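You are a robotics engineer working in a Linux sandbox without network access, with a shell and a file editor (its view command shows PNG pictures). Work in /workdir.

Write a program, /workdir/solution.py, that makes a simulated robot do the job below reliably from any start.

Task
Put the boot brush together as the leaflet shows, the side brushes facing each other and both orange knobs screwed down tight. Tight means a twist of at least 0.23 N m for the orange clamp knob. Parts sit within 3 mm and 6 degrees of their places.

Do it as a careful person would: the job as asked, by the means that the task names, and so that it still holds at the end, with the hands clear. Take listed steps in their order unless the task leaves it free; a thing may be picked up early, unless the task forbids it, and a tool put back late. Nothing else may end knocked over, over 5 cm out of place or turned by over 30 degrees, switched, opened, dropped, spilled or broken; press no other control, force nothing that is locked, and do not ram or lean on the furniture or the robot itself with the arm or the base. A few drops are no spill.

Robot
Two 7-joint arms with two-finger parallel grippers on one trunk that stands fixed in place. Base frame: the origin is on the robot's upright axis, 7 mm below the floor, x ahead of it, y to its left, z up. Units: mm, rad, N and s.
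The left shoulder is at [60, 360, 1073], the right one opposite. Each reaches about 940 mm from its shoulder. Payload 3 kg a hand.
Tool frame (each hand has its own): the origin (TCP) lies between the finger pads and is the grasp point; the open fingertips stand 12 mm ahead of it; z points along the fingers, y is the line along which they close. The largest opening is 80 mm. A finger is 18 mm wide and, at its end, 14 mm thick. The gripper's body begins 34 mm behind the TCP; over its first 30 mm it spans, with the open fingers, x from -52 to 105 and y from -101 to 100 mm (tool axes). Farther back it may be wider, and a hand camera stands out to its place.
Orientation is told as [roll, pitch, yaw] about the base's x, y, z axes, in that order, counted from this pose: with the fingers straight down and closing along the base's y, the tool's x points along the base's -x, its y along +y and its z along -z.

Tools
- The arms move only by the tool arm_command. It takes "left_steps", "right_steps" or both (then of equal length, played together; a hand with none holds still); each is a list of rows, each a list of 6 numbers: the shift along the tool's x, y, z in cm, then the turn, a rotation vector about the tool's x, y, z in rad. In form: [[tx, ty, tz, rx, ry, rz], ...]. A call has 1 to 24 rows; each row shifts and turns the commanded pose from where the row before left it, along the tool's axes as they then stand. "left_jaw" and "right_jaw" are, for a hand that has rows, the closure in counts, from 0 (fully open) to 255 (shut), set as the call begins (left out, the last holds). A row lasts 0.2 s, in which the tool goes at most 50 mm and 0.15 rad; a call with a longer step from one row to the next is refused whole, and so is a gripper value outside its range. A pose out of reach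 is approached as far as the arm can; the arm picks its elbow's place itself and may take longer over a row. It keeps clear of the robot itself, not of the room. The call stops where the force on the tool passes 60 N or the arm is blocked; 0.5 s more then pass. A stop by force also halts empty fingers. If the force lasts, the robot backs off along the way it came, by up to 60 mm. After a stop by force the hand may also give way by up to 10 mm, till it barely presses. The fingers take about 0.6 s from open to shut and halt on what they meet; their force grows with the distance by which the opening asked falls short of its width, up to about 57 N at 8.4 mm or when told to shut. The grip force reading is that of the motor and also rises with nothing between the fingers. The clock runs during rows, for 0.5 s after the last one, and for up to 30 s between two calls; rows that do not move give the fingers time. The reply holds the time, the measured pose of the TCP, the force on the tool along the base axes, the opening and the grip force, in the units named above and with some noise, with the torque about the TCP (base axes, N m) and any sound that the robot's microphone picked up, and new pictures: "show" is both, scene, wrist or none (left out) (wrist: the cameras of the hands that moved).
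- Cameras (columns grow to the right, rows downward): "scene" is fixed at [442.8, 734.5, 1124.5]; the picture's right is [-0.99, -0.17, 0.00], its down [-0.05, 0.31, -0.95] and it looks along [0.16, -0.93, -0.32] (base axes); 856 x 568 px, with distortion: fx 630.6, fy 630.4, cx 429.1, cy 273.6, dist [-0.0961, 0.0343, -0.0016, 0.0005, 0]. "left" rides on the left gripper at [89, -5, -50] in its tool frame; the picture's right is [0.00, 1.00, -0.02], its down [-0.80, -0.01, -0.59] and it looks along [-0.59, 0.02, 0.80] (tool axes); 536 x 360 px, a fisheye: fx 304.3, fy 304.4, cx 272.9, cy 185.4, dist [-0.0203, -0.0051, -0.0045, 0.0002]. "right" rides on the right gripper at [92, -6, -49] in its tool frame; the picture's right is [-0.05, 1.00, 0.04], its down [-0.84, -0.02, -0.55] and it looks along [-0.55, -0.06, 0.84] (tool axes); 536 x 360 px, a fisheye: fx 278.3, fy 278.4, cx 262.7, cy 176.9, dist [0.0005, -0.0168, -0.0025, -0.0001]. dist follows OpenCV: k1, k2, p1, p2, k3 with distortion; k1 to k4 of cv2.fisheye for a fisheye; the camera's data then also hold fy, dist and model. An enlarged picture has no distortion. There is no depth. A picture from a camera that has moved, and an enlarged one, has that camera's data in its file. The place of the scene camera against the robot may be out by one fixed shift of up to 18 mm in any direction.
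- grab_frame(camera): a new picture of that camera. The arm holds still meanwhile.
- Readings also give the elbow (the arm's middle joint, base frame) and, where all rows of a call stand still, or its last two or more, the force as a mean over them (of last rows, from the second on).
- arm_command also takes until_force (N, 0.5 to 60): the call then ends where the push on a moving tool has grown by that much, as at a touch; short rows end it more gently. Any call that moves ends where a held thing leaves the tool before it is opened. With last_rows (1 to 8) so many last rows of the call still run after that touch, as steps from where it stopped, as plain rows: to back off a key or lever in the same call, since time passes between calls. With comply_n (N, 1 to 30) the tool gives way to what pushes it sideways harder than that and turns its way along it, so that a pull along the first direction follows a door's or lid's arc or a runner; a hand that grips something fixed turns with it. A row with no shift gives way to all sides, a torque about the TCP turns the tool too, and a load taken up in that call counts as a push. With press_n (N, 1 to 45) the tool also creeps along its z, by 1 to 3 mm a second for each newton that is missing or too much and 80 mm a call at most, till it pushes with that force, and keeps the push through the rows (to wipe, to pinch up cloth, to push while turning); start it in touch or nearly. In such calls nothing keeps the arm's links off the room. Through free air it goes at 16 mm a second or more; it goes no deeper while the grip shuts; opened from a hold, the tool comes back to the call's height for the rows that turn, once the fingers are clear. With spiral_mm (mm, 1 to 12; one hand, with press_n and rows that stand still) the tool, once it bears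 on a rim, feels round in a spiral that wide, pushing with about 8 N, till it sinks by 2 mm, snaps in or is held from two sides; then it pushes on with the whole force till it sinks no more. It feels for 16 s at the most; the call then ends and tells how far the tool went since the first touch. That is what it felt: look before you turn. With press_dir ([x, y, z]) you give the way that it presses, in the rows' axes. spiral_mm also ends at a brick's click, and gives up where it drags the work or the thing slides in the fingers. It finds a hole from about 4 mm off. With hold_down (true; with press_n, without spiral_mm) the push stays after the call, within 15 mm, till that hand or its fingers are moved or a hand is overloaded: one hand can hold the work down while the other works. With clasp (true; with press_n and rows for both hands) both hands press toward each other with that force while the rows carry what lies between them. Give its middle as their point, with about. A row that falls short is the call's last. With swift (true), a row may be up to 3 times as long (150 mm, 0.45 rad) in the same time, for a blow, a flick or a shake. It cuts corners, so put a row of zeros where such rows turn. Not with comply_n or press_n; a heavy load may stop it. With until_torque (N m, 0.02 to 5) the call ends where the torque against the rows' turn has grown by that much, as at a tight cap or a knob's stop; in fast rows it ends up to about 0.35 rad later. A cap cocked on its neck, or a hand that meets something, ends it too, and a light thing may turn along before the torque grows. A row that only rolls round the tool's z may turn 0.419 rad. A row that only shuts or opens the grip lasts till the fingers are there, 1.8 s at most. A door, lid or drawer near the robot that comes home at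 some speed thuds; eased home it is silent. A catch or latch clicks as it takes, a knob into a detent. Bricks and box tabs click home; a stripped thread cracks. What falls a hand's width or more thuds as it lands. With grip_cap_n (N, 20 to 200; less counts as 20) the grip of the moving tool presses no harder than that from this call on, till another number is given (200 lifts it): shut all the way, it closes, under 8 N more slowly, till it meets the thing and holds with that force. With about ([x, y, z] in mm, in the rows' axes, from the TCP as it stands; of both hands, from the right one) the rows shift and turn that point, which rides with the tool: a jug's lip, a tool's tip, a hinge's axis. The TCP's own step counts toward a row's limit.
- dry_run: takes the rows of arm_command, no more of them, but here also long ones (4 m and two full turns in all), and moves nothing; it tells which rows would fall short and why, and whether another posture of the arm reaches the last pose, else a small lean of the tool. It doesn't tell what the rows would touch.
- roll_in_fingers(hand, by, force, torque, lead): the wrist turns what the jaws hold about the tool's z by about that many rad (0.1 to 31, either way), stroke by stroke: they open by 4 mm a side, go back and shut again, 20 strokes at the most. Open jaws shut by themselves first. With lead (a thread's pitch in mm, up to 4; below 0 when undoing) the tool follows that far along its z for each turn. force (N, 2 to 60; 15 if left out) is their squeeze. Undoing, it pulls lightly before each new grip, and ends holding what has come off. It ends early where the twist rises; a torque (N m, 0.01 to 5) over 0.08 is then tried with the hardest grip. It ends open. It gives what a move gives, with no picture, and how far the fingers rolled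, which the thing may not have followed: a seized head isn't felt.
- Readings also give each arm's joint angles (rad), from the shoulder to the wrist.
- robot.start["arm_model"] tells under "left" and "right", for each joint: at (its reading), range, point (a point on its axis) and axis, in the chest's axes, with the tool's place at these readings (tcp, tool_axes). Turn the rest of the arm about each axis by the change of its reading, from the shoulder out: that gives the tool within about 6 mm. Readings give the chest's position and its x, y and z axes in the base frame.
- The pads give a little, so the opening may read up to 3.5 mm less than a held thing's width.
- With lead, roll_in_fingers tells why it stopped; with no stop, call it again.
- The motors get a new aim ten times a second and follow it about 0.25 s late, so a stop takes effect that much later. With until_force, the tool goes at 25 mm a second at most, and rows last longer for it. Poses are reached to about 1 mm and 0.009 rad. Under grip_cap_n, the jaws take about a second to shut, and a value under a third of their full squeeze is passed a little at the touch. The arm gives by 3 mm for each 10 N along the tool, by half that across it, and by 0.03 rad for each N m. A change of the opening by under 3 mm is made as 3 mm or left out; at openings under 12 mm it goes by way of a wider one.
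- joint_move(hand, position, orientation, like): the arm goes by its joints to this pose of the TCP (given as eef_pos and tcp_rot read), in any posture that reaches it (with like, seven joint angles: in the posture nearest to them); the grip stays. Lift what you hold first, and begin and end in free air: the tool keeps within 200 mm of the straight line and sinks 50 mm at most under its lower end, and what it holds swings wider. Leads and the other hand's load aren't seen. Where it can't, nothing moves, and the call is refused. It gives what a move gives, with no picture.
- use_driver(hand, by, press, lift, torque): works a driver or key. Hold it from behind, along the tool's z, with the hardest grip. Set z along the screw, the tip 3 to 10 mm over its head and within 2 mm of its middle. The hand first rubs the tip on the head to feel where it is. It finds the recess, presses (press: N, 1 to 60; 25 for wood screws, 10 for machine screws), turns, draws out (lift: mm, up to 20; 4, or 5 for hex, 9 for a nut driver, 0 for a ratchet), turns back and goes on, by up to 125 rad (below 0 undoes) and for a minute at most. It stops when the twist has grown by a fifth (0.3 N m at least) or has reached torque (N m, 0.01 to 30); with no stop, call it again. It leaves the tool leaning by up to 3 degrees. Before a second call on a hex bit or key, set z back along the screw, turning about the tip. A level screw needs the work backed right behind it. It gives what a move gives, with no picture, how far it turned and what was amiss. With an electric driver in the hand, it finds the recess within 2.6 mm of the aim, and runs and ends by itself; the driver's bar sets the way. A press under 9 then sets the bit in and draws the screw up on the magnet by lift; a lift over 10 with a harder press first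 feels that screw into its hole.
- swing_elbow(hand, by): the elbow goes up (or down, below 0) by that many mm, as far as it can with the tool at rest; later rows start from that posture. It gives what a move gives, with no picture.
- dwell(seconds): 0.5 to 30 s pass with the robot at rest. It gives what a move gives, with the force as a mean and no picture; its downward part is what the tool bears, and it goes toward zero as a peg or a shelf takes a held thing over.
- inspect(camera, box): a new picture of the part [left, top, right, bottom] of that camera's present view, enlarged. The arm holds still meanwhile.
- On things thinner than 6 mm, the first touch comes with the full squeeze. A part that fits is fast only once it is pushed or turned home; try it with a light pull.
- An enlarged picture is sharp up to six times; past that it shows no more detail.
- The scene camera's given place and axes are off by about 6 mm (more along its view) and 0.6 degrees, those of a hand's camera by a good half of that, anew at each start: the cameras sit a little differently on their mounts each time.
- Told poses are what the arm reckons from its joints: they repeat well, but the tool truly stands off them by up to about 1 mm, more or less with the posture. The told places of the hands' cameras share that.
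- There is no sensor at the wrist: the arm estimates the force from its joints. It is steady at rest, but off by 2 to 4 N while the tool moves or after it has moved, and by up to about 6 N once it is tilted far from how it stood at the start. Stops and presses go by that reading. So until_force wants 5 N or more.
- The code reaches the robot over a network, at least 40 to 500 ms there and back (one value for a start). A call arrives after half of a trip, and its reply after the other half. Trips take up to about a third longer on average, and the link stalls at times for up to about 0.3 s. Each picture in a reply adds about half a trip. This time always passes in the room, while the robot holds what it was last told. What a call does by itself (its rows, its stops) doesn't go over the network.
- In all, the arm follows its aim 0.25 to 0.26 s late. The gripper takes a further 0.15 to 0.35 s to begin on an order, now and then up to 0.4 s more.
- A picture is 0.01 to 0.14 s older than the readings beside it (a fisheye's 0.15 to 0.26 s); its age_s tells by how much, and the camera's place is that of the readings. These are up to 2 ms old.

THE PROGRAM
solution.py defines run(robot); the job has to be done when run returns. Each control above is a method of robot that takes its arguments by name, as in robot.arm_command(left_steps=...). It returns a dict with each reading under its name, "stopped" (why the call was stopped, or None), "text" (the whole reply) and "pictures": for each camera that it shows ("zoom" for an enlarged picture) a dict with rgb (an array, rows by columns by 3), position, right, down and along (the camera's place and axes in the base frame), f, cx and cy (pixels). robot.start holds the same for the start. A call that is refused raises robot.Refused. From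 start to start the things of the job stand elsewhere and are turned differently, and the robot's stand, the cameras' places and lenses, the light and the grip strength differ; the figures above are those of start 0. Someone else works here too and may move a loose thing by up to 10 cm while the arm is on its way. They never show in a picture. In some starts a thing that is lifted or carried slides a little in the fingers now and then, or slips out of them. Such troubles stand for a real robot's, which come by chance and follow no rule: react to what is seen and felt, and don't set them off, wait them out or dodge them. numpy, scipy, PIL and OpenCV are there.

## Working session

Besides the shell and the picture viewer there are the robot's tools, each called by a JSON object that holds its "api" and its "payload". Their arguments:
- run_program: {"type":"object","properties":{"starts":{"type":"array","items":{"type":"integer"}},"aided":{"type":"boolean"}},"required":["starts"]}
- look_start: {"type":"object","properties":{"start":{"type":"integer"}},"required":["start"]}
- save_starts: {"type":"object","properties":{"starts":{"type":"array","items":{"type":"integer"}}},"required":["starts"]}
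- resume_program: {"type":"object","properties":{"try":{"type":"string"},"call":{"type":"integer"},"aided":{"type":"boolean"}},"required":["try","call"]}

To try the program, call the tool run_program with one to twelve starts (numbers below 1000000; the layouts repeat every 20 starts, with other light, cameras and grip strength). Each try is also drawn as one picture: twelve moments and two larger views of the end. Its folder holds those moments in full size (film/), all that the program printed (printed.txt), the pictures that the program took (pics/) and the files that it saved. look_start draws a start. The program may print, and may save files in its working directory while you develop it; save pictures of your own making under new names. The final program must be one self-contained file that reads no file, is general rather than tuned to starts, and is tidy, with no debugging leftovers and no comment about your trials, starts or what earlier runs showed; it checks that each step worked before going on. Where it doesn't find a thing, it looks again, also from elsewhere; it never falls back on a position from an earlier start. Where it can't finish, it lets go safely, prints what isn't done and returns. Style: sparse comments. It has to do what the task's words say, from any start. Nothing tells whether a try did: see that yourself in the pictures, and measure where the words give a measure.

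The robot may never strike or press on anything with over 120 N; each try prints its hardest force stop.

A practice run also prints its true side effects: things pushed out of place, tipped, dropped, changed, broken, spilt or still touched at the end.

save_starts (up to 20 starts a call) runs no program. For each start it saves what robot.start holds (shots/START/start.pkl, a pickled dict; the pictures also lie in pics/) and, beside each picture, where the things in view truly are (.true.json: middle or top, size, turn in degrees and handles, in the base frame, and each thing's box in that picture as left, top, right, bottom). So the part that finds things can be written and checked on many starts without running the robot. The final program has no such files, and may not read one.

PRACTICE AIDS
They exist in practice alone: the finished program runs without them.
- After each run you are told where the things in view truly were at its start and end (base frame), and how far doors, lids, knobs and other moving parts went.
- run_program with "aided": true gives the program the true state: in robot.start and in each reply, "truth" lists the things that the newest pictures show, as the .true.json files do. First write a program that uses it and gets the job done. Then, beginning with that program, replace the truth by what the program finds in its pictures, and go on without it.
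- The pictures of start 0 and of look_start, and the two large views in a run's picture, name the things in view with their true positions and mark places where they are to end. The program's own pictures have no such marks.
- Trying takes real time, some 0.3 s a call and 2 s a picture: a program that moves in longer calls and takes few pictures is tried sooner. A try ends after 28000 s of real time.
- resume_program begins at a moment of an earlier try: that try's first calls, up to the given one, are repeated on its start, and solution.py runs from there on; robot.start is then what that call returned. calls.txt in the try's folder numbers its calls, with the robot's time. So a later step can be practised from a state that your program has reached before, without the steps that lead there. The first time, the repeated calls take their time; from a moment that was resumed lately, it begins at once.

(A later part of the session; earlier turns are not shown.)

```bash
cd /workdir && cat build.sh && wc -l src/* && cat src/h_job.py
```

```text
#!/bin/bash
cd /workdir; cat src/[a-z]_*.py > solution.py
[ "$1" = dev ] && cat dev.py $2 >> solution.py
python3 -m py_compile solution.py
  108 src/a_base.py
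  191 src/b_shapes.py
  237 src/c_vision.py
  258 src/d_colour.py
  120 src/e_arm.py
  310 src/f_bench.py
  235 src/g_plan.py
  396 src/h_job.py
 1855 total
# ---------------------------------------------------------------- screwing a knob down

THREAD_PITCH = 1.25
KNOB_GRIP = 18.5
WRIST_GIVE = 0.03
# The mean twist, over so many last readings, that is safely above the 0.23 N m asked for.
TIGHT = {2: 0.58, 3: 0.5, 6: 0.35}


class Screw:
    """Turns a knob down its stud stroke by stroke; the knob is in the fingers to begin with."""

    def __init__(self, arm, seat_height):
        self.arm, self.seat_height, self.width = arm, seat_height, arm.width
        self.axis = arm.held.pose @ frame(axes=DOWN)
        self.height, self.lag, self.push = (arm.pose @ self.axis)[2, 3], 0.0, 31.0
        arm.held = None

    def turn(self, angle, step, **options):
        """Turns about the knob's axis, the tightening way; tells whether it was stopped."""
        arm, count = self.arm, int(np.ceil(abs(angle) / step))
        poses = [self.axis @ flat(0, 0, 0, a) @ inverse(self.axis) for a in np.linspace(0, angle, count + 1)]
        before = arm.wrist_turn(arm.pose)
        stopped = arm.command(np.round(rows_through(poses), 6).tolist(), **options)
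        turned = before - arm.wrist_turn(arm.pose)
        self.height -= max(turned, 0) * THREAD_PITCH / (2 * np.pi)
        self.lag += angle - turned
        return stopped

    def twist(self):
        """The torque on the knob; how far the wrist lags behind its aim backs the noisy reading."""
        return 0.6 * (self.lag - 0.003) / WRIST_GIVE + 0.4 * self.arm.twist

    def stroke(self, angle, step, press):
        """Tells whether the knob grew stiff on the way."""
        angle = min(angle, 23.9 * step, self.arm.wrist_turn(self.arm.pose) + WRIST_RANGE)
        return self.turn(angle, step, press_n=press, press_dir=self.axis[:3, 2].tolist(), until_torque=0.33)

    def regrip(self):
        """Lets go of the knob, winds the wrist back by whole flats and takes it again."""
        arm = self.arm
        if self.slid_down():
            self.push = max(12.0, 0.7 * self.push)
        arm.ease()
        arm.jaw(self.width + 14)
        place = (*(arm.aim @ self.axis)[:2, 3], max(self.height, self.seat_height) + KNOB_GRIP)
        for _ in range(2):
            arm.go(tool_pose(place, lean_and_yaw(arm.aim)[1]), 3)
            if abs(arm.pose[2, 3] - place[2]) < 1.2:
                break
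            arm.aim = at_height(arm.aim, arm.pose[2, 3])
        self.axis = np.eye(4)
        flats = int((WRIST_RANGE - arm.wrist_turn(arm.pose)) / (np.pi / 4))
        if flats:
            self.turn(-flats * np.pi / 4, 0.4)
        arm.jaw(0)
        self.lag = 0.0
        if abs(arm.width - self.width) > 3.5:
            raise Failed("the knob came off its stud")

    def slid_down(self):
        """Whether the fingertips are about to rub on the brush, which would pass for a tight knob."""
        return self.arm.pose[2, 3] < self.seat_height + FINGERTIP + 2.5

    def riding_up(self):
        """Whether the knob's corners force the fingers apart."""
        return self.arm.width > self.width + 1

    def tighten(self):
        """Turns on in small steps, pressing the base down so that it does not turn along."""
        twists, tight = [], False
        for step in range(11):
            if step == 0 or self.slid_down():
                self.regrip()
                self.arm.press(self.push)
            self.turn(0.1, 0.05, press_n=self.push + step)
            if self.slid_down():
                continue
            twists.append(self.twist())
            tight = (any(sum(twists[-count:]) / count > least for count, least in TIGHT.items())
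                     or self.riding_up() and twists[-1] > min(TIGHT.values()))
            if tight or len(twists) > 3 and np.mean(twists[-3:]) < 0.15:
                break
        self.arm.ease()
        return tight

    def run(self):
        self.arm.jaw(0)
        self.width = self.arm.width
        stiff = self.stroke(np.pi, 0.14, 6)
        for _ in range(80):
            left = self.height - self.seat_height
            if left < -5:
                break
            if stiff and self.tighten():
                return
            if self.slid_down() or self.arm.wrist_turn(self.arm.pose) < 0.5 - WRIST_RANGE:
                self.regrip()
            if left > 2.5:
                stiff = self.stroke(2 * np.pi, 0.4, 8)
            else:
                stiff = self.stroke(1.0, 0.12, 0.8 * self.push) or self.twist() > 0.2 or self.riding_up()
        raise Failed("the knob did not get tight")


# ---------------------------------------------------------------- the job

MOST_SETBACKS = 25


class Job:
    def __init__(self, robot):
        self.bench = Bench(robot)
        self.planner = Planner(self.bench)
        self.grasp, self.setbacks = None, (Failed, robot.Refused)

    def undone(self):
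        return [seat.kind for kind in ORDER for seat in self.bench.open_seats(kind)]

    def work(self):
        surveyed, setbacks = False, 0
        for _ in range(70):
            try:
                if not surveyed:
                    self.let_go()
                    self.bench.survey(np.random.default_rng(setbacks).uniform(-40, 20, 2) * (setbacks > 0))
                    surveyed = True
                if not self.undone():
                    return
                self.step(self.undone()[0])
            except self.setbacks as setback:
                print(f"Looking again: {setback}")
                self.planner.mishaps += [self.grasp] if self.grasp else []
                self.grasp, surveyed, setbacks = None, False, setbacks + 1
                if setbacks > MOST_SETBACKS:
                    return

    def step(self, kind):
        move = self.approach(kind)
        if move.target.kind == "base":
            self.slide_base(move)
            return
        self.bench.loose.remove(move.grasp.part)
        self.take(move.grasp)
        if move.seat:
            self.fit(move)
        elif move.face is None:
            self.lay(move.grasp.arm, move.target)
        else:
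            self.tip_over(move)

    def plan(self, kind, parts=()):
        parts = [part for part in parts if part.kind == kind] or self.bench.lying(kind)
        if not parts:
            raise Failed(f"no {kind} in sight")
        return self.planner.next_move(parts, self.bench.open_seats(kind))

    def approach(self, kind):
        """Hovers over the next part to take, and plans again from a close look at it."""
        bench, move = self.bench, self.plan(kind)
        for _ in range(4):
            grasp, arm, part = move.grasp, move.grasp.arm, move.grasp.part
            self.grasp = grasp
            if part is bench.base:
                return move
            bench.make_way(arm)
            arm.jaw(grasp.opening)
            bench.travel(arm, backed_off(grasp.pose, max(45, bench.table + 80 - grasp.pose[2, 3])))
            fit = bench.recheck(part, [arm.look()])
            if fit.visible and fit.support < (0.6 if part.foot < bench.table + 4 else 0.3):
                bench.loose.remove(part)
                raise Failed(f"the {part.kind} is not where it was")
            part.pose = fit.part.pose
            move = self.plan(kind, [part])
            way = inverse(grasp.pose) @ move.grasp.pose
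            if move.grasp.arm is arm and move.grasp.part is part and norm(way[:3, 3]) < 20 and norm(rotvec(way)) < 0.5:
                return move
        raise Failed(f"no steady view of the {kind}")

    def take(self, grasp):
        self.grasp, arm = grasp, grasp.arm
        arm.jaw(grasp.opening)
        arm.go(backed_off(grasp.pose, arm.aim[2, 3] - grasp.pose[2, 3]), guard=12)
        arm.go(grasp.pose, guard=10)
        short = (inverse(arm.pose) @ grasp.pose)[:3, 3] * [1, 0, 1]
        arm.grip()
        if not 0.78 * grasp.width < arm.width < grasp.width + 3:
            raise Failed(f"the fingers did not close on the {grasp.part.kind}")
        arm.held = grasp.part.at(frame(short) @ grasp.grip)

    def release(self, arm):
        """Opens as far as there is room and backs away upward."""
        room = clearance(hand_boxes(arm.pose, arm.width + 5)[:6], self.bench.points())
        arm.held = None
        arm.jaw(arm.width + 5 + np.clip(2 * room - 2, 0, 11))
        clear = backed_off(arm.aim, 30)
        arm.go(clear if arm.reaches(clear) else raised(arm.aim, 30), 8)
        arm.go(at_height(arm.aim, max(arm.aim[2, 3], self.bench.table + 160)), 25)

    def lower(self, arm, target):
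        """Brings the held part down on the table."""
        goal = target.pose @ inverse(arm.held.pose)
        self.bench.travel(arm, raised(goal, 40))
        if not arm.move(raised(goal, 15), guard=8):
            arm.move(raised(goal, -1.5), 1.5, guard=6)
        if arm.pose[2, 3] > goal[2, 3] + 20:
            raise Failed("something is in the way on the table")

    def lay(self, arm, target):
        self.lower(arm, target)
        self.release(arm)
        self.bench.loose.append(target)
        self.planner.last_laid = target

    def tip_over(self, move):
        """Opens with the part on its edge and helps it over with the trailing finger."""
        arm, target = move.grasp.arm, move.target
        onward = -unit(target.pose[:3, :3] @ move.face * [1, 1, 0])
        self.lower(arm, target)
        arm.held = None
        for _ in range(3):
            arm.jaw(arm.width + 6)
            arm.move(frame(onward * 8 + UP) @ arm.aim, 3, guard=10)
        self.release(arm)
        tipped = target.levelled(move.face).resting(*(target.centre + 8 * onward)[:2], self.bench.table)
        if not self.bench.examine(tipped):
            raise Failed(f"the {target.kind} is not where it was put")

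    def slide_base(self, move):
        bench, grasp, arm = self.bench, move.grasp, move.grasp.arm
        bench.make_way(arm)
        arm.jaw(grasp.opening)
        bench.travel(arm, raised(grasp.pose, 60))
        if not bench.confirm_base(arm.look()):
            raise Failed("the base is not where it was")
        self.take(grasp)
        arm.held = None
        arm.jaw(0)
        # A slight lift keeps the leading edge from digging in.
        arm.go(raised(arm.aim, 3))
        arm.move(raised(grasp.holding(move.target), 3), guard=45)
        arm.go(at_height(arm.pose, grasp.pose[2, 3]))
        bench.base = bench.base.at(frame((arm.pose - grasp.pose)[:3, 3] * [1, 1, 0]) @ bench.base.pose)
        arm.jaw(grasp.opening)
        self.release(arm)
        self.review_base(arm)
        if grasp.width > 20:
            self.straighten(grasp)

    def straighten(self, grasp):
        """Shuts the fingers once more on a side brush that served as a handle, which sets it square to the base."""
        grasp.pose = grasp.holding(self.bench.base)
        self.bench.travel(grasp.arm, raised(grasp.pose, 60))
        self.take(grasp)
        self.release(grasp.arm)

    def let_go(self):
        """Frees the hands, laying down what they hold."""
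        for arm in self.bench.arms:
            if arm.held:
                arm.grip()
            if arm.held and arm.width > 8:
                try:
                    self.lay_aside(arm)
                except self.setbacks as setback:
                    print(f"Letting go where it is: {setback}")
            if arm.held or arm.pose[2, 3] < self.bench.table + 150:
                self.release(arm)

    def lay_aside(self, arm):
        part = arm.load(arm.pose)
        grasp = Grasp(arm, part, arm.pose, arm.width, arm.width)
        for target in self.planner.free_places(part.levelled(), (0, 1, -1), self.bench.points()):
            if self.planner.can_set_down(grasp, target):
                return self.lay(arm, target)
        raise Failed("no free place on the table")

    def check_hold(self, arm, view):
        """Measures how the part sits in the fingers."""
        part = arm.load(view.tool)
        fit = refit(part, [view], (6, 1, 10, 0, 0, 0), (10, 1, 10, 0, 0.25, 0), axes=view.tool[:3, :3])
        if fit.visible and fit.support < 0.35:
            raise Failed(f"the {part.kind} has shifted in the fingers")
        arm.held = part.at(inverse(view.tool) @ fit.part.pose)
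        return fit.part

    def line_up(self, arm, seat, target, reviewed):
        """Holds the part just over its seat, going by views that show both."""
        bench = self.bench
        foot = bench.table + ENTRY[seat.kind] * target.scale + 18

        def hover():
            return at_height(seat.nearest(bench.base, target.pose).pose, foot) @ inverse(arm.held.pose)

        bench.travel(arm, hover())
        for _ in range(4):
            view = arm.look()
            load = self.check_hold(arm, view).boxes(2)
            if not reviewed and not bench.confirm_base(view, load):
                self.review_base(arm)
                return self.line_up(arm, seat, target, reviewed=True)
            error = norm((hover() - arm.pose)[:2, 3])
            arm.go(hover(), guard=12)
            if error < 2:
                break
        return seat.nearest(bench.base, target.pose)

    def fit(self, move):
        bench, arm, seat = self.bench, move.grasp.arm, move.seat
        if seat.kind != "knob" or not seat.holds(bench.base, move.grasp.part):
            self.put_in(arm, seat, move.target)
        if seat.kind == "knob":
            Screw(arm, move.target.pose[2, 3]).run()
        seat.felt_home = True
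        self.release(arm)
        self.check_seat(arm, seat)

    def put_in(self, arm, seat, target):
        for attempt in range(3):
            target = self.line_up(arm, seat, target, reviewed=attempt > 0)
            hover = arm.aim[2, 3]
            if seat.kind in BRUSHES:
                arm.jaw(0)
            if self.start_knob(arm, target) if seat.kind == "knob" else self.insert(arm, target):
                return
            arm.go(at_height(arm.aim, hover), 5)
            self.review_base(arm)
        raise Failed(f"the {seat.kind} did not go into its seat")

    def work_in(self, arm, bottom, enough):
        """Lowers the tool below that height. On a rim it hops about before it slides, which may drag the base."""
        centre = arm.aim
        for hop in range(1, 12):
            arm.move(at_height(arm.aim, bottom), 2, guard=7)
            height = arm.pose[2, 3]
            if height < enough and tilt_of(inverse(centre) @ arm.pose) < 0.015:
                return True
            shift = rot(UP * 2.4 * hop) @ [0.5 + 0.6 * np.sqrt(hop), 0, 0]
            arm.go(at_height(arm.aim, height + 2.5))
            arm.go(at_height(frame(shift) @ centre @ flat(0, 0, 0, 0.009 * np.sin(4 * hop)), height + 2.5))
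        height = arm.press(9, spiral=4)
        arm.go(at_height(arm.aim, height))
        return height < enough

    def insert(self, arm, target):
        """Lowers the part till it bears in its seat; a riser goes as far as the hand can follow it."""
        depth = lowest_on(target, arm.held.pose, self.bench.table)[2, 3]
        bottom = depth - (0 if target.kind == "riser" else 4)
        return self.work_in(arm, bottom, depth + (2 if target.kind == "tread brush" else 6))

    def start_knob(self, arm, target):
        """Sets the knob on its stud, which has entered when the knob sinks deeper than it does off centre."""
        tip = at_height(target.pose, self.bench.table + STUD * target.scale) @ inverse(arm.held.pose)
        aside = tip @ frame((0, 5, 0))
        arm.move(raised(aside, 6), guard=7)
        if not arm.move(raised(aside, -10), 1.5, guard=6):
            return False
        level = arm.pose[2, 3]
        arm.held = arm.held.at(inverse(at_height(tip, level)) @ tip @ arm.held.pose)
        arm.go(at_height(aside, level + 4))
        arm.go(at_height(tip, level + 4))
        return self.work_in(arm, level - 16, level - 1.5) and arm.pose[2, 3] > level - 8

    def review_base(self, arm, boxes=()):
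        """Follows the base in new views from several sides, as the work may have shifted it."""
        bench, turn = self.bench, arm.wrist_turn(arm.pose)
        views = [bench.look(arm)]
        for swivel in (1.3, 2.4):
            views.append(bench.look_at(arm, bench.base.centre, turn - np.copysign(swivel, turn)))
            loads = [box for view in views if arm.held for box in arm.load(view.tool).boxes(2)]
            if bench.track_base(views[-2:], 15, [*boxes, *loads]):
                return views
        raise Failed("the base is not where it was")

    def check_seat(self, arm, seat):
        bench = self.bench
        views = self.review_base(arm, seat.parts(bench.base)[0].boxes(4))
        if not bench.sits(seat, views):
            raise Failed(f"the {seat.kind} does not sit right")
        bench.mark(seat, True)

    def withdraw(self):
        try:
            self.let_go()
            for arm in self.bench.arms:
                self.bench.park(arm)
        except self.setbacks as setback:
            print(f"The arms are not parked: {setback}")


def run(robot):
    job = Job(robot)
    job.work()
    job.withdraw()
    if job.undone():
        print("Not fitted: " + ", ".join(job.undone()))
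```

```bash
cd /workdir && ./build.sh && cp solution.py tmp/solution_v4.py && rm -rf src_v4 && cp -r src src_v4 && awk 'length>120' solution.py; grep -n -i -E "open\(|pickle|truth|import " solution.py; tail -12 solution.py
```

```text
2:import itertools
4:import cv2
5:import numpy as np
6:from scipy import ndimage
7:from scipy.optimize import least_squares
8:from scipy.spatial.transform import Rotation
            for arm in self.bench.arms:
                self.bench.park(arm)
        except self.setbacks as setback:
            print(f"The arms are not parked: {setback}")


def run(robot):
    job = Job(robot)
    job.work()
    job.withdraw()
    if job.undone():
        print("Not fitted: " + ", ".join(job.undone()))
```

{"api": "run_program", "payload": {"starts": [500,501,502,503,504,505,506,507,508,509,510,511]}}

```text
start 500: the program ran to its end; ended at 797 s after 432 calls; force stops 0; side effects: none; picture: runs/056_start500/film.png
truly, at the start (base frame, mm): boot brush base middle [710.0, 14.0, 794.0], turned -10.0 degrees; flat tread brush middle [418.0, -134.0, 766.0], turned 88.0 degrees; black riser middle [611.0, -141.0, 768.0], turned -179.0 degrees; dark side brush middle [492.0, 99.0, 762.0], turned 97.0 degrees; flat tread brush middle [483.0, -203.0, 766.0], turned 76.0 degrees; black riser middle [747.0, -145.0, 768.0], turned -32.0 degrees; dark side brush middle [692.0, -247.0, 762.0], turned -1.0 degrees; orange clamp knob middle [497.0, 247.0, 755.0], turned -52.0 degrees; orange clamp knob middle [481.0, -33.0, 755.0], turned -58.0 degrees; boot brush leaflet middle [948.0, -102.0, 888.0], turned -100.0 degrees
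truly, at the end (base frame, mm): boot brush base middle [686.0, -9.0, 794.0], turned -11.0 degrees; flat tread brush middle [680.0, -39.0, 778.0], turned 169.0 degrees; black riser middle [597.0, 8.0, 779.0], turned -11.0 degrees; dark side brush middle [763.0, -24.0, 815.0], turned 169.0 degrees; flat tread brush middle [692.0, 22.0, 778.0], turned -11.0 degrees; black riser middle [775.0, -26.0, 779.0], turned -11.0 degrees; dark side brush middle [609.0, 6.0, 815.0], turned -11.0 degrees; orange clamp knob middle [597.0, 8.0, 838.0], turned -101.0 degrees; orange clamp knob middle [775.0, -26.0, 838.0], turned 33.0 degrees; red heel stud middle [583.0, 408.0, 772.0], turned -84.0 degrees; silver stud middle [587.0, 364.0, 769.0], turned -84.0 degrees; long stud block middle [580.0, 431.0, 756.0], turned -84.0 degrees

start 501: the program ran to its end; ended at 918 s after 454 calls; force stops 0; side effects: none; picture: runs/056_start501/film.png
truly, at the start (base frame, mm): boot brush base middle [634.0, 96.0, 794.0], turned 46.0 degrees; flat tread brush middle [399.0, 194.0, 764.0], turned 156.0 degrees; black riser middle [457.0, 288.0, 766.0], turned 9.0 degrees; dark side brush middle [619.0, 366.0, 761.0], turned -130.0 degrees; flat tread brush middle [503.0, -160.0, 764.0], turned 78.0 degrees; black riser middle [428.0, -91.0, 766.0], turned 175.0 degrees; dark side brush middle [671.0, -105.0, 761.0], turned 73.0 degrees; orange clamp knob middle [431.0, 383.0, 753.0], turned -151.0 degrees; orange clamp knob middle [396.0, -204.0, 753.0], turned 162.0 degrees; silver stud middle [449.0, 516.0, 767.0], turned -38.0 degrees; red heel stud middle [414.0, 544.0, 769.0], turned -38.0 degrees; boot brush leaflet middle [882.0, 110.0, 884.0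], turned -86.0 degrees; long stud block middle [396.0, 558.0, 754.0], turned -38.0 degrees; silver stud middle [378.0, 572.0, 767.0], turned -38.0 degrees
truly, at the end (base frame, mm): boot brush base middle [634.0, 96.0, 794.0], turned 46.0 degrees; flat tread brush middle [611.0, 119.0, 776.0], turned 46.0 degrees; black riser middle [699.0, 163.0, 778.0], turned 46.0 degrees; dark side brush middle [691.0, 154.0, 815.0], turned -134.0 degrees; flat tread brush middle [658.0, 74.0, 776.0], turned 46.0 degrees; black riser middle [569.0, 28.0, 778.0], turned -134.0 degrees; dark side brush middle [578.0, 38.0, 815.0], turned 46.0 degrees; orange clamp knob middle [699.0, 163.0, 839.0], turned -61.0 degrees; orange clamp knob middle [569.0, 28.0, 839.0], turned 78.0 degrees; silver stud middle [449.0, 516.0, 767.0], turned -38.0 degrees; red heel stud middle [414.0, 544.0, 769.0], turned -38.0 degrees; silver stud middle [378.0, 572.0, 767.0], turned -38.0 degrees; long stud block middle [396.0, 558.0, 754.0], turned -38.0 degrees; silver stud middle [343.0, 599.0, 767.0], turned -38.0 degrees
truly, parts that move: light switch rocker turns from -7 (shut) to 7 (open) degrees: 7 at the start, 7 to 7 on the way, 7 at the end
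Looking again: the tread brush is not where it was

start 502: the program ran to its end; ended at 746 s after 391 calls; force stops 0; side effects: none; picture: runs/056_start502/film.png
truly, at the start (base frame, mm): boot brush base middle [641.0, -8.0, 790.0], turned -53.0 degrees; flat tread brush middle [470.0, 47.0, 761.0], turned 72.0 degrees; black riser middle [561.0, 278.0, 763.0], turned 149.0 degrees; dark side brush middle [476.0, -82.0, 757.0], turned -113.0 degrees; flat tread brush middle [649.0, 206.0, 761.0], turned 11.0 degrees; black riser middle [387.0, -3.0, 763.0], turned 126.0 degrees; dark side brush middle [679.0, -203.0, 757.0], turned -100.0 degrees; orange clamp knob middle [428.0, 302.0, 750.0], turned 148.0 degrees; orange clamp knob middle [562.0, -186.0, 750.0], turned 154.0 degrees; silver stud middle [434.0, 386.0, 763.0], turned -111.0 degrees; red heel stud middle [450.0, 428.0, 766.0], turned -111.0 degrees; silver stud middle [466.0, 470.0, 763.0], turned -111.0 degrees; long stud block middle [458.0, 449.0, 750.0], turned -111.0 degrees; silver stud middle [481.0, 513.0, 763.0], turned -111.0 degrees; boot brush leaflet middle [861.0, 118.0, 878.0], turned -84.0 degrees
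truly, at the end (base frame, mm): boot brush base middle [645.0, -7.0, 790.0], turned -56.0 degrees; flat tread brush middle [672.0, 11.0, 773.0], turned 124.0 degrees; black riser middle [697.0, -85.0, 774.0], turned 124.0 degrees; dark side brush middle [600.0, 61.0, 812.0], turned -56.0 degrees; flat tread brush middle [618.0, -25.0, 773.0], turned -56.0 degrees; black riser middle [593.0, 71.0, 774.0], turned 124.0 degrees; dark side brush middle [690.0, -75.0, 812.0], turned 124.0 degrees; orange clamp knob middle [593.0, 71.0, 836.0], turned -163.0 degrees; orange clamp knob middle [698.0, -85.0, 836.0], turned -168.0 degrees; red heel stud middle [450.0, 428.0, 766.0], turned -111.0 degrees; silver stud middle [466.0, 470.0, 763.0], turned -111.0 degrees; silver stud middle [434.0, 386.0, 763.0], turned -111.0 degrees; silver stud middle [481.0, 513.0, 763.0], turned -111.0 degrees; long stud block middle [458.0, 449.0, 750.0], turned -111.0 degrees
truly, parts that move: light switch rocker turns from -7 (shut) to 7 (open) degrees: 7 at the start, 7 to 7 on the way, 7 at the end

start 503: the program ran to its end; ended at 966 s after 470 calls; force stops 0; side effects: none; picture: runs/056_start503/film.png
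truly, at the start (base frame, mm): boot brush base middle [612.0, -75.0, 793.0], turned -92.0 degrees; flat tread brush middle [410.0, -55.0, 764.0], turned 35.0 degrees; black riser middle [563.0, 85.0, 766.0], turned 112.0 degrees; dark side brush middle [695.0, 152.0, 761.0], turned 172.0 degrees; flat tread brush middle [469.0, -305.0, 764.0], turned -8.0 degrees; black riser middle [565.0, -262.0, 766.0], turned 6.0 degrees; dark side brush middle [633.0, -353.0, 761.0], turned 75.0 degrees; orange clamp knob middle [419.0, 147.0, 753.0], turned -14.0 degrees; orange clamp knob middle [410.0, -223.0, 753.0], turned -7.0 degrees; boot brush leaflet middle [857.0, -66.0, 876.0], turned -89.0 degrees; silver stud middle [482.0, 336.0, 767.0], turned -67.0 degrees
truly, at the end (base frame, mm): boot brush base middle [613.0, -75.0, 793.0], turned -92.0 degrees; flat tread brush middle [644.0, -76.0, 776.0], turned 88.0 degrees; black riser middle [609.0, -166.0, 777.0], turned 88.0 degrees; dark side brush middle [609.0, -154.0, 813.0], turned 88.0 degrees; flat tread brush middle [581.0, -74.0, 776.0], turned -92.0 degrees; black riser middle [617.0, 15.0, 777.0], turned 87.0 degrees; dark side brush middle [616.0, 3.0, 813.0], turned -93.0 degrees; orange clamp knob middle [617.0, 16.0, 836.0], turned -92.0 degrees; orange clamp knob middle [609.0, -166.0, 836.0], turned 39.0 degrees; red heel stud middle [465.0, 377.0, 770.0], turned -67.0 degrees; silver stud middle [447.0, 418.0, 767.0], turned -67.0 degrees; silver stud middle [482.0, 336.0, 767.0], turned -67.0 degrees; long stud block middle [456.0, 398.0, 754.0], turned -67.0 degrees
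Looking again: the side brush is not where it was

start 504: the program ran to its end; ended at 857 s after 403 calls; force stops 0; side effects: none; picture: runs/056_start504/film.png
truly, at the start (base frame, mm): boot brush base middle [711.0, -88.0, 781.0], turned 87.0 degrees; flat tread brush middle [701.0, 166.0, 753.0], turned -33.0 degrees; black riser middle [528.0, 183.0, 754.0], turned -125.0 degrees; dark side brush middle [507.0, 87.0, 749.0], turned -174.0 degrees; flat tread brush middle [746.0, -281.0, 753.0], turned -138.0 degrees; black riser middle [611.0, -311.0, 754.0], turned 122.0 degrees; dark side brush middle [552.0, -201.0, 749.0], turned 118.0 degrees; orange clamp knob middle [561.0, 253.0, 742.0], turned 48.0 degrees; orange clamp knob middle [470.0, -236.0, 742.0], turned -144.0 degrees; silver stud middle [632.0, 367.0, 756.0], turned -59.0 degrees; red heel stud middle [609.0, 406.0, 759.0], turned -59.0 degrees; long stud block middle [598.0, 425.0, 743.0], turned -59.0 degrees; silver stud middle [586.0, 445.0, 756.0], turned -59.0 degrees; silver stud middle [563.0, 483.0, 756.0], turned -59.0 degrees
truly, at the end (base frame, mm): boot brush base middle [712.0, -89.0, 781.0], turned 86.0 degrees; flat tread brush middle [680.0, -87.0, 764.0], turned -94.0 degrees; black riser middle [706.0, -178.0, 766.0], turned 86.0 degrees; dark side brush middle [707.0, -166.0, 801.0], turned 86.0 degrees; flat tread brush middle [743.0, -91.0, 764.0], turned -94.0 degrees; black riser middle [717.0, 1.0, 766.0], turned 87.0 degrees; dark side brush middle [716.0, -11.0, 801.0], turned -94.0 degrees; orange clamp knob middle [717.0, 1.0, 824.0], turned -112.0 degrees; orange clamp knob middle [706.0, -178.0, 824.0], turned 161.0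 degrees; silver stud middle [563.0, 483.0, 756.0], turned -59.0 degrees; silver stud middle [586.0, 445.0, 756.0], turned -59.0 degrees; red heel stud middle [609.0, 406.0, 759.0], turned -59.0 degrees; long stud block middle [598.0, 425.0, 743.0], turned -59.0 degrees; silver stud middle [632.0, 367.0, 756.0], turned -59.0 degrees; short stud block middle [514.0, 623.0, 743.0], turned -90.0 degrees

start 505: the program ran to its end; ended at 1293 s after 611 calls; force stops 0; side effects: none; picture: runs/056_start505/film.png
truly, at the start (base frame, mm): boot brush base middle [576.0, -19.0, 794.0], turned -86.0 degrees; flat tread brush middle [472.0, 220.0, 767.0], turned 71.0 degrees; black riser middle [453.0, 86.0, 768.0], turned -123.0 degrees; dark side brush middle [656.0, 214.0, 763.0], turned 20.0 degrees; flat tread brush middle [402.0, -38.0, 767.0], turned 37.0 degrees; black riser middle [689.0, 8.0, 768.0], turned 37.0 degrees; dark side brush middle [693.0, -190.0, 763.0], turned -177.0 degrees; orange clamp knob middle [681.0, 319.0, 756.0], turned -14.0 degrees; orange clamp knob middle [562.0, -208.0, 756.0], turned -171.0 degrees; boot brush leaflet middle [856.0, 13.0, 891.0], turned -86.0 degrees; light switch rocker middle [994.0, 253.0, 1251.0], turned to 7.0 degrees (shut -7.0, open 7.0); red heel stud middle [381.0, 414.0, 773.0], turned -120.0 degrees; silver stud middle [358.0, 376.0, 770.0], turned -120.0 degrees; silver stud middle [403.0, 453.0, 770.0], turned -120.0 degrees; long stud block middle [392.0, 434.0, 757.0], turned -120.0 degrees; silver stud middle [426.0, 492.0, 770.0], turned -120.0 degrees
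truly, at the end (base frame, mm): boot brush base middle [575.0, -19.0, 794.0], turned -86.0 degrees; flat tread brush middle [544.0, -21.0, 778.0], turned -86.0 degrees; black riser middle [570.0, 69.0, 779.0], turned -86.0 degrees; dark side brush middle [571.0, 57.0, 814.0], turned -87.0 degrees; flat tread brush middle [606.0, -17.0, 778.0], turned 94.0 degrees; black riser middle [581.0, -107.0, 779.0], turned 94.0 degrees; dark side brush middle [580.0, -96.0, 814.0], turned 92.0 degrees; orange clamp knob middle [581.0, -107.0, 837.0], turned -111.0 degrees; orange clamp knob middle [570.0, 69.0, 837.0], turned -152.0 degrees; silver stud middle [403.0, 453.0, 770.0], turned -120.0 degrees; silver stud middle [426.0, 492.0, 770.0], turned -120.0 degrees; red heel stud middle [381.0, 414.0, 773.0], turned -120.0 degrees; long stud block middle [392.0, 434.0, 757.0], turned -120.0 degrees; silver stud middle [358.0, 376.0, 770.0], turned -120.0 degrees; short stud block middle [390.0, 687.0, 757.0], turned -87.0 degrees
truly, parts that move: light switch rocker turns from -7 (shut) to 7 (open) degrees: 7 at the start, 7 to 7 on the way, 7 at the end
Looking again: the tread brush slipped out of the fingers
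Looking again: the tread brush slipped out of the fingers

start 506: the program ran to its end; ended at 1472 s after 664 calls; force stops 0; side effects: none; picture: runs/056_start506/film.png
truly, at the start (base frame, mm): boot brush base middle [743.0, -73.0, 786.0], turned -107.0 degrees; flat tread brush middle [582.0, -14.0, 758.0], turned 82.0 degrees; black riser middle [524.0, 156.0, 759.0], turned 149.0 degrees; dark side brush middle [558.0, -176.0, 754.0], turned -177.0 degrees; flat tread brush middle [734.0, 240.0, 758.0], turned -82.0 degrees; black riser middle [727.0, -262.0, 759.0], turned 9.0 degrees; dark side brush middle [839.0, -286.0, 754.0], turned 38.0 degrees; orange clamp knob middle [627.0, -206.0, 747.0], turned -94.0 degrees; orange clamp knob middle [639.0, -268.0, 747.0], turned -178.0 degrees; silver stud middle [569.0, 338.0, 761.0], turned -117.0 degrees; red heel stud middle [590.0, 378.0, 763.0], turned -117.0 degrees; silver stud middle [610.0, 418.0, 761.0], turned -117.0 degrees; long stud block middle [600.0, 398.0, 748.0], turned -117.0 degrees; silver stud middle [631.0, 458.0, 761.0], turned -117.0 degrees
truly, at the end (base frame, mm): boot brush base middle [744.0, -74.0, 786.0], turned -108.0 degrees; flat tread brush middle [713.0, -63.0, 769.0], turned 72.0 degrees; black riser middle [772.0, 13.0, 771.0], turned 72.0 degrees; dark side brush middle [768.0, 1.0, 807.0], turned -108.0 degrees; flat tread brush middle [774.0, -83.0, 769.0], turned -108.0 degrees; black riser middle [716.0, -161.0, 771.0], turned 74.0 degrees; dark side brush middle [719.0, -148.0, 807.0], turned 72.0 degrees; orange clamp knob middle [772.0, 13.0, 830.0], turned -107.0 degrees; orange clamp knob middle [716.0, -160.0, 830.0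], turned -22.0 degrees; red heel stud middle [590.0, 378.0, 763.0], turned -117.0 degrees; silver stud middle [569.0, 338.0, 761.0], turned -117.0 degrees; silver stud middle [610.0, 418.0, 761.0], turned -117.0 degrees; silver stud middle [631.0, 458.0, 761.0], turned -117.0 degrees; long stud block middle [600.0, 398.0, 748.0], turned -117.0 degrees; short stud block middle [592.0, 588.0, 748.0], turned -91.0 degrees
Looking again: the tread brush slipped out of the fingers
Looking again: the side brush slipped out of the fingers
Looking again: the side brush slipped out of the fingers
Looking again: the side brush slipped out of the fingers
Looking again: the knob is not where it was

start 507: the program ran to its end; ended at 1241 s after 569 calls; force stops 0; side effects: none; picture: runs/056_start507/film.png
truly, at the start (base frame, mm): boot brush base middle [676.0, -72.0, 789.0], turned 81.0 degrees; flat tread brush middle [496.0, 64.0, 762.0], turned -94.0 degrees; black riser middle [419.0, 0.0, 763.0], turned 25.0 degrees; dark side brush middle [520.0, -230.0, 758.0], turned -176.0 degrees; flat tread brush middle [657.0, 178.0, 762.0], turned 88.0 degrees; black riser middle [462.0, -104.0, 763.0], turned -64.0 degrees; dark side brush middle [428.0, -271.0, 758.0], turned 153.0 degrees; orange clamp knob middle [544.0, 193.0, 751.0], turned -165.0 degrees; orange clamp knob middle [646.0, -224.0, 751.0], turned 167.0 degrees; silver stud middle [509.0, 243.0, 765.0], turned -51.0 degrees; red heel stud middle [480.0, 278.0, 768.0], turned -51.0 degrees; silver stud middle [452.0, 313.0, 765.0], turned -51.0 degrees; long stud block middle [466.0, 295.0, 752.0], turned -51.0 degrees; silver stud middle [424.0, 348.0, 765.0], turned -51.0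 degrees
truly, at the end (base frame, mm): boot brush base middle [676.0, -73.0, 789.0], turned 81.0 degrees; flat tread brush middle [706.0, -77.0, 773.0], turned -99.0 degrees; black riser middle [662.0, -159.0, 774.0], turned -99.0 degrees; dark side brush middle [664.0, -148.0, 809.0], turned 81.0 degrees; flat tread brush middle [645.0, -68.0, 773.0], turned 81.0 degrees; black riser middle [689.0, 14.0, 774.0], turned -99.0 degrees; dark side brush middle [687.0, 3.0, 809.0], turned -99.0 degrees; orange clamp knob middle [689.0, 15.0, 832.0], turned -133.0 degrees; orange clamp knob middle [662.0, -160.0, 832.0], turned -86.0 degrees; silver stud middle [424.0, 348.0, 765.0], turned -51.0 degrees; silver stud middle [452.0, 313.0, 765.0], turned -51.0 degrees; red heel stud middle [480.0, 278.0, 768.0], turned -51.0 degrees; long stud block middle [466.0, 295.0, 752.0], turned -51.0 degrees; silver stud middle [509.0, 243.0, 765.0], turned -51.0 degrees; short stud block middle [445.0, 595.0, 765.0], turned -107.0 degrees
truly, parts that move: light switch rocker turns from -7 (shut) to 7 (open) degrees: 7 at the start, 7 to 7 on the way, 7 at the end
Looking again: the riser slipped out of the fingers
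Looking again: the side brush slipped out of the fingers

start 508: the program ran to its end; ended at 882 s after 442 calls; force stops 0; side effects: none; picture: runs/056_start508/film.png
truly, at the start (base frame, mm): boot brush base middle [655.0, -3.0, 793.0], turned -88.0 degrees; flat tread brush middle [575.0, 203.0, 764.0], turned 63.0 degrees; black riser middle [450.0, 132.0, 765.0], turned -165.0 degrees; dark side brush middle [729.0, 304.0, 760.0], turned 55.0 degrees; flat tread brush middle [509.0, -247.0, 764.0], turned -118.0 degrees; black riser middle [651.0, -221.0, 765.0], turned 2.0 degrees; dark side brush middle [479.0, 2.0, 760.0], turned -89.0 degrees; orange clamp knob middle [621.0, 300.0, 752.0], turned 79.0 degrees; orange clamp knob middle [439.0, -160.0, 752.0], turned -80.0 degrees; silver stud middle [521.0, 348.0, 766.0], turned -75.0 degrees; red heel stud middle [510.0, 391.0, 769.0], turned -75.0 degrees; long stud block middle [504.0, 413.0, 753.0], turned -75.0 degrees; silver stud middle [498.0, 435.0, 766.0], turned -75.0 degrees
truly, at the end (base frame, mm): boot brush base middle [656.0, -2.0, 793.0], turned -88.0 degrees; flat tread brush middle [689.0, -1.0, 776.0], turned -88.0 degrees; black riser middle [659.0, -97.0, 777.0], turned 92.0 degrees; dark side brush middle [659.0, -84.0, 814.0], turned 92.0 degrees; flat tread brush middle [623.0, -3.0, 776.0], turned -88.0 degrees; black riser middle [652.0, 92.0, 777.0], turned 92.0 degrees; dark side brush middle [653.0, 80.0, 814.0], turned -88.0 degrees; orange clamp knob middle [653.0, 92.0, 839.0], turned -157.0 degrees; orange clamp knob middle [659.0, -97.0, 839.0], turned 157.0 degrees; red heel stud middle [510.0, 391.0, 769.0], turned -75.0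 degrees; silver stud middle [498.0, 435.0, 766.0], turned -75.0 degrees; silver stud middle [521.0, 348.0, 766.0], turned -75.0 degrees; long stud block middle [504.0, 413.0, 753.0], turned -75.0 degrees
truly, parts that move: light switch rocker turns from -7 (shut) to 7 (open) degrees: 7 at the start, 7 to 7 on the way, 7 at the end

start 509: the program ran to its end; ended at 962 s after 446 calls; force stops 0; side effects: none; picture: runs/056_start509/film.png
truly, at the start (base frame, mm): boot brush base middle [680.0, 35.0, 788.0], turned -133.0 degrees; flat tread brush middle [740.0, -209.0, 760.0], turned 18.0 degrees; black riser middle [479.0, 163.0, 762.0], turned 17.0 degrees; dark side brush middle [494.0, -72.0, 756.0], turned -24.0 degrees; flat tread brush middle [717.0, 228.0, 760.0], turned -31.0 degrees; black riser middle [536.0, -240.0, 762.0], turned 58.0 degrees; dark side brush middle [588.0, 349.0, 756.0], turned 116.0 degrees; orange clamp knob middle [403.0, -40.0, 749.0], turned -21.0 degrees; orange clamp knob middle [410.0, -142.0, 749.0], turned 68.0 degrees; silver stud middle [413.0, 456.0, 763.0], turned -139.0 degrees; red heel stud middle [447.0, 486.0, 766.0], turned -139.0 degrees; silver stud middle [481.0, 515.0, 763.0], turned -139.0 degrees; long stud block middle [464.0, 501.0, 750.0], turned -139.0 degrees; silver stud middle [515.0, 545.0, 763.0], turned -139.0 degrees
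truly, at the end (base frame, mm): boot brush base middle [680.0, 35.0, 788.0], turned -133.0 degrees; flat tread brush middle [657.0, 57.0, 772.0], turned -133.0 degrees; black riser middle [742.0, 102.0, 773.0], turned 46.0 degrees; dark side brush middle [628.0, -23.0, 809.0], turned 47.0 degrees; flat tread brush middle [704.0, 14.0, 772.0], turned -132.0 degrees; black riser middle [619.0, -32.0, 773.0], turned 50.0 degrees; dark side brush middle [734.0, 93.0, 809.0], turned -132.0 degrees; orange clamp knob middle [742.0, 102.0, 832.0], turned -147.0 degrees; orange clamp knob middle [619.0, -32.0, 832.0], turned 87.0 degrees; red heel stud middle [447.0, 486.0, 766.0], turned -139.0 degrees; silver stud middle [413.0, 456.0, 763.0], turned -139.0 degrees; silver stud middle [481.0, 515.0, 763.0], turned -139.0 degrees; silver stud middle [515.0, 545.0, 763.0], turned -139.0 degrees; long stud block middle [464.0, 501.0, 750.0], turned -139.0 degrees; short stud block middle [477.0, 702.0, 750.0], turned -101.0 degrees
truly, parts that move: light switch rocker turns from -7 (shut) to 7 (open) degrees: 7 at the start, 7 to 7 on the way, 7 at the end
Looking again: the riser is not where it was

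start 510: the program ran to its end; ended at 807 s after 430 calls; force stops 0; side effects: none; picture: runs/056_start510/film.png
truly, at the start (base frame, mm): boot brush base middle [607.0, 10.0, 785.0], turned 10.0 degrees; flat tread brush middle [547.0, -169.0, 755.0], turned 164.0 degrees; black riser middle [580.0, 324.0, 757.0], turned -147.0 degrees; dark side brush middle [664.0, 162.0, 751.0], turned 106.0 degrees; flat tread brush middle [510.0, 238.0, 755.0], turned 87.0 degrees; black riser middle [434.0, -162.0, 757.0], turned 84.0 degrees; dark side brush middle [410.0, -60.0, 751.0], turned -59.0 degrees; orange clamp knob middle [396.0, 251.0, 744.0], turned -118.0 degrees; orange clamp knob middle [365.0, -153.0, 744.0], turned -113.0 degrees; silver stud middle [415.0, 437.0, 758.0], turned -134.0 degrees; red heel stud middle [446.0, 470.0, 760.0], turned -134.0 degrees; silver stud middle [477.0, 502.0, 758.0], turned -134.0 degrees; long stud block middle [462.0, 486.0, 745.0], turned -134.0 degrees; silver stud middle [508.0, 535.0, 758.0], turned -134.0 degrees; boot brush leaflet middle [851.0, -4.0, 869.0], turned -94.0 degrees
truly, at the end (base frame, mm): boot brush base middle [607.0, 11.0, 785.0], turned 10.0 degrees; flat tread brush middle [601.0, 43.0, 767.0], turned 10.0 degrees; black riser middle [514.0, -6.0, 769.0], turned -170.0 degrees; dark side brush middle [687.0, 25.0, 806.0], turned -169.0 degrees; flat tread brush middle [613.0, -22.0, 767.0], turned 10.0 degrees; black riser middle [699.0, 27.0, 769.0], turned -170.0 degrees; dark side brush middle [526.0, -3.0, 806.0], turned 10.0 degrees; orange clamp knob middle [514.0, -6.0, 830.0], turned 64.0 degrees; orange clamp knob middle [700.0, 27.0, 830.0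], turned -117.0 degrees; red heel stud middle [446.0, 470.0, 760.0], turned -134.0 degrees; silver stud middle [415.0, 437.0, 758.0], turned -134.0 degrees; silver stud middle [477.0, 502.0, 758.0], turned -134.0 degrees; silver stud middle [508.0, 535.0, 758.0], turned -134.0 degrees; long stud block middle [462.0, 486.0, 745.0], turned -134.0 degrees; short stud block middle [501.0, 714.0, 745.0], turned -92.0 degrees
Looking again: the tread brush is not where it was

start 511: the program ran to its end; ended at 1150 s after 562 calls; force stops 0; side effects: none; picture: runs/056_start511/film.png
truly, at the start (base frame, mm): boot brush base middle [619.0, 22.0, 791.0], turned 160.0 degrees; flat tread brush middle [655.0, -190.0, 762.0], turned 9.0 degrees; black riser middle [505.0, 170.0, 763.0], turned 94.0 degrees; dark side brush middle [369.0, 140.0, 758.0], turned -179.0 degrees; flat tread brush middle [690.0, 238.0, 762.0], turned 78.0 degrees; black riser middle [433.0, -29.0, 763.0], turned -47.0 degrees; dark side brush middle [375.0, 313.0, 758.0], turned 9.0 degrees; orange clamp knob middle [576.0, 188.0, 751.0], turned -26.0 degrees; orange clamp knob middle [462.0, -190.0, 751.0], turned 53.0 degrees; silver stud middle [454.0, 387.0, 764.0], turned -67.0 degrees; red heel stud middle [436.0, 429.0, 767.0], turned -67.0 degrees; silver stud middle [419.0, 470.0, 764.0], turned -67.0 degrees; long stud block middle [427.0, 450.0, 751.0], turned -67.0 degrees; silver stud middle [401.0, 512.0, 764.0], turned -67.0 degrees; boot brush leaflet middle [883.0, 0.0, 865.0], turned -91.0 degrees
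truly, at the end (base frame, mm): boot brush base middle [629.0, 33.0, 791.0], turned 150.0 degrees; flat tread brush middle [613.0, 5.0, 774.0], turned 150.0 degrees; black riser middle [546.0, 80.0, 775.0], turned 149.0 degrees; dark side brush middle [700.0, -6.0, 813.0], turned 150.0 degrees; flat tread brush middle [645.0, 62.0, 774.0], turned 151.0 degrees; black riser middle [711.0, -13.0, 775.0], turned -32.0 degrees; dark side brush middle [558.0, 74.0, 813.0], turned -30.0 degrees; orange clamp knob middle [711.0, -13.0, 837.0], turned 34.0 degrees; orange clamp knob middle [546.0, 80.0, 837.0], turned 87.0 degrees; red heel stud middle [436.0, 429.0, 767.0], turned -67.0 degrees; silver stud middle [454.0, 387.0, 764.0], turned -67.0 degrees; silver stud middle [419.0, 470.0, 764.0], turned -67.0 degrees; long stud block middle [427.0, 450.0, 751.0], turned -67.0 degrees; silver stud middle [401.0, 512.0, 764.0], turned -67.0 degrees
Looking again: the knob slipped out of the fingers
Looking again: the knob slipped out of the fingers
```

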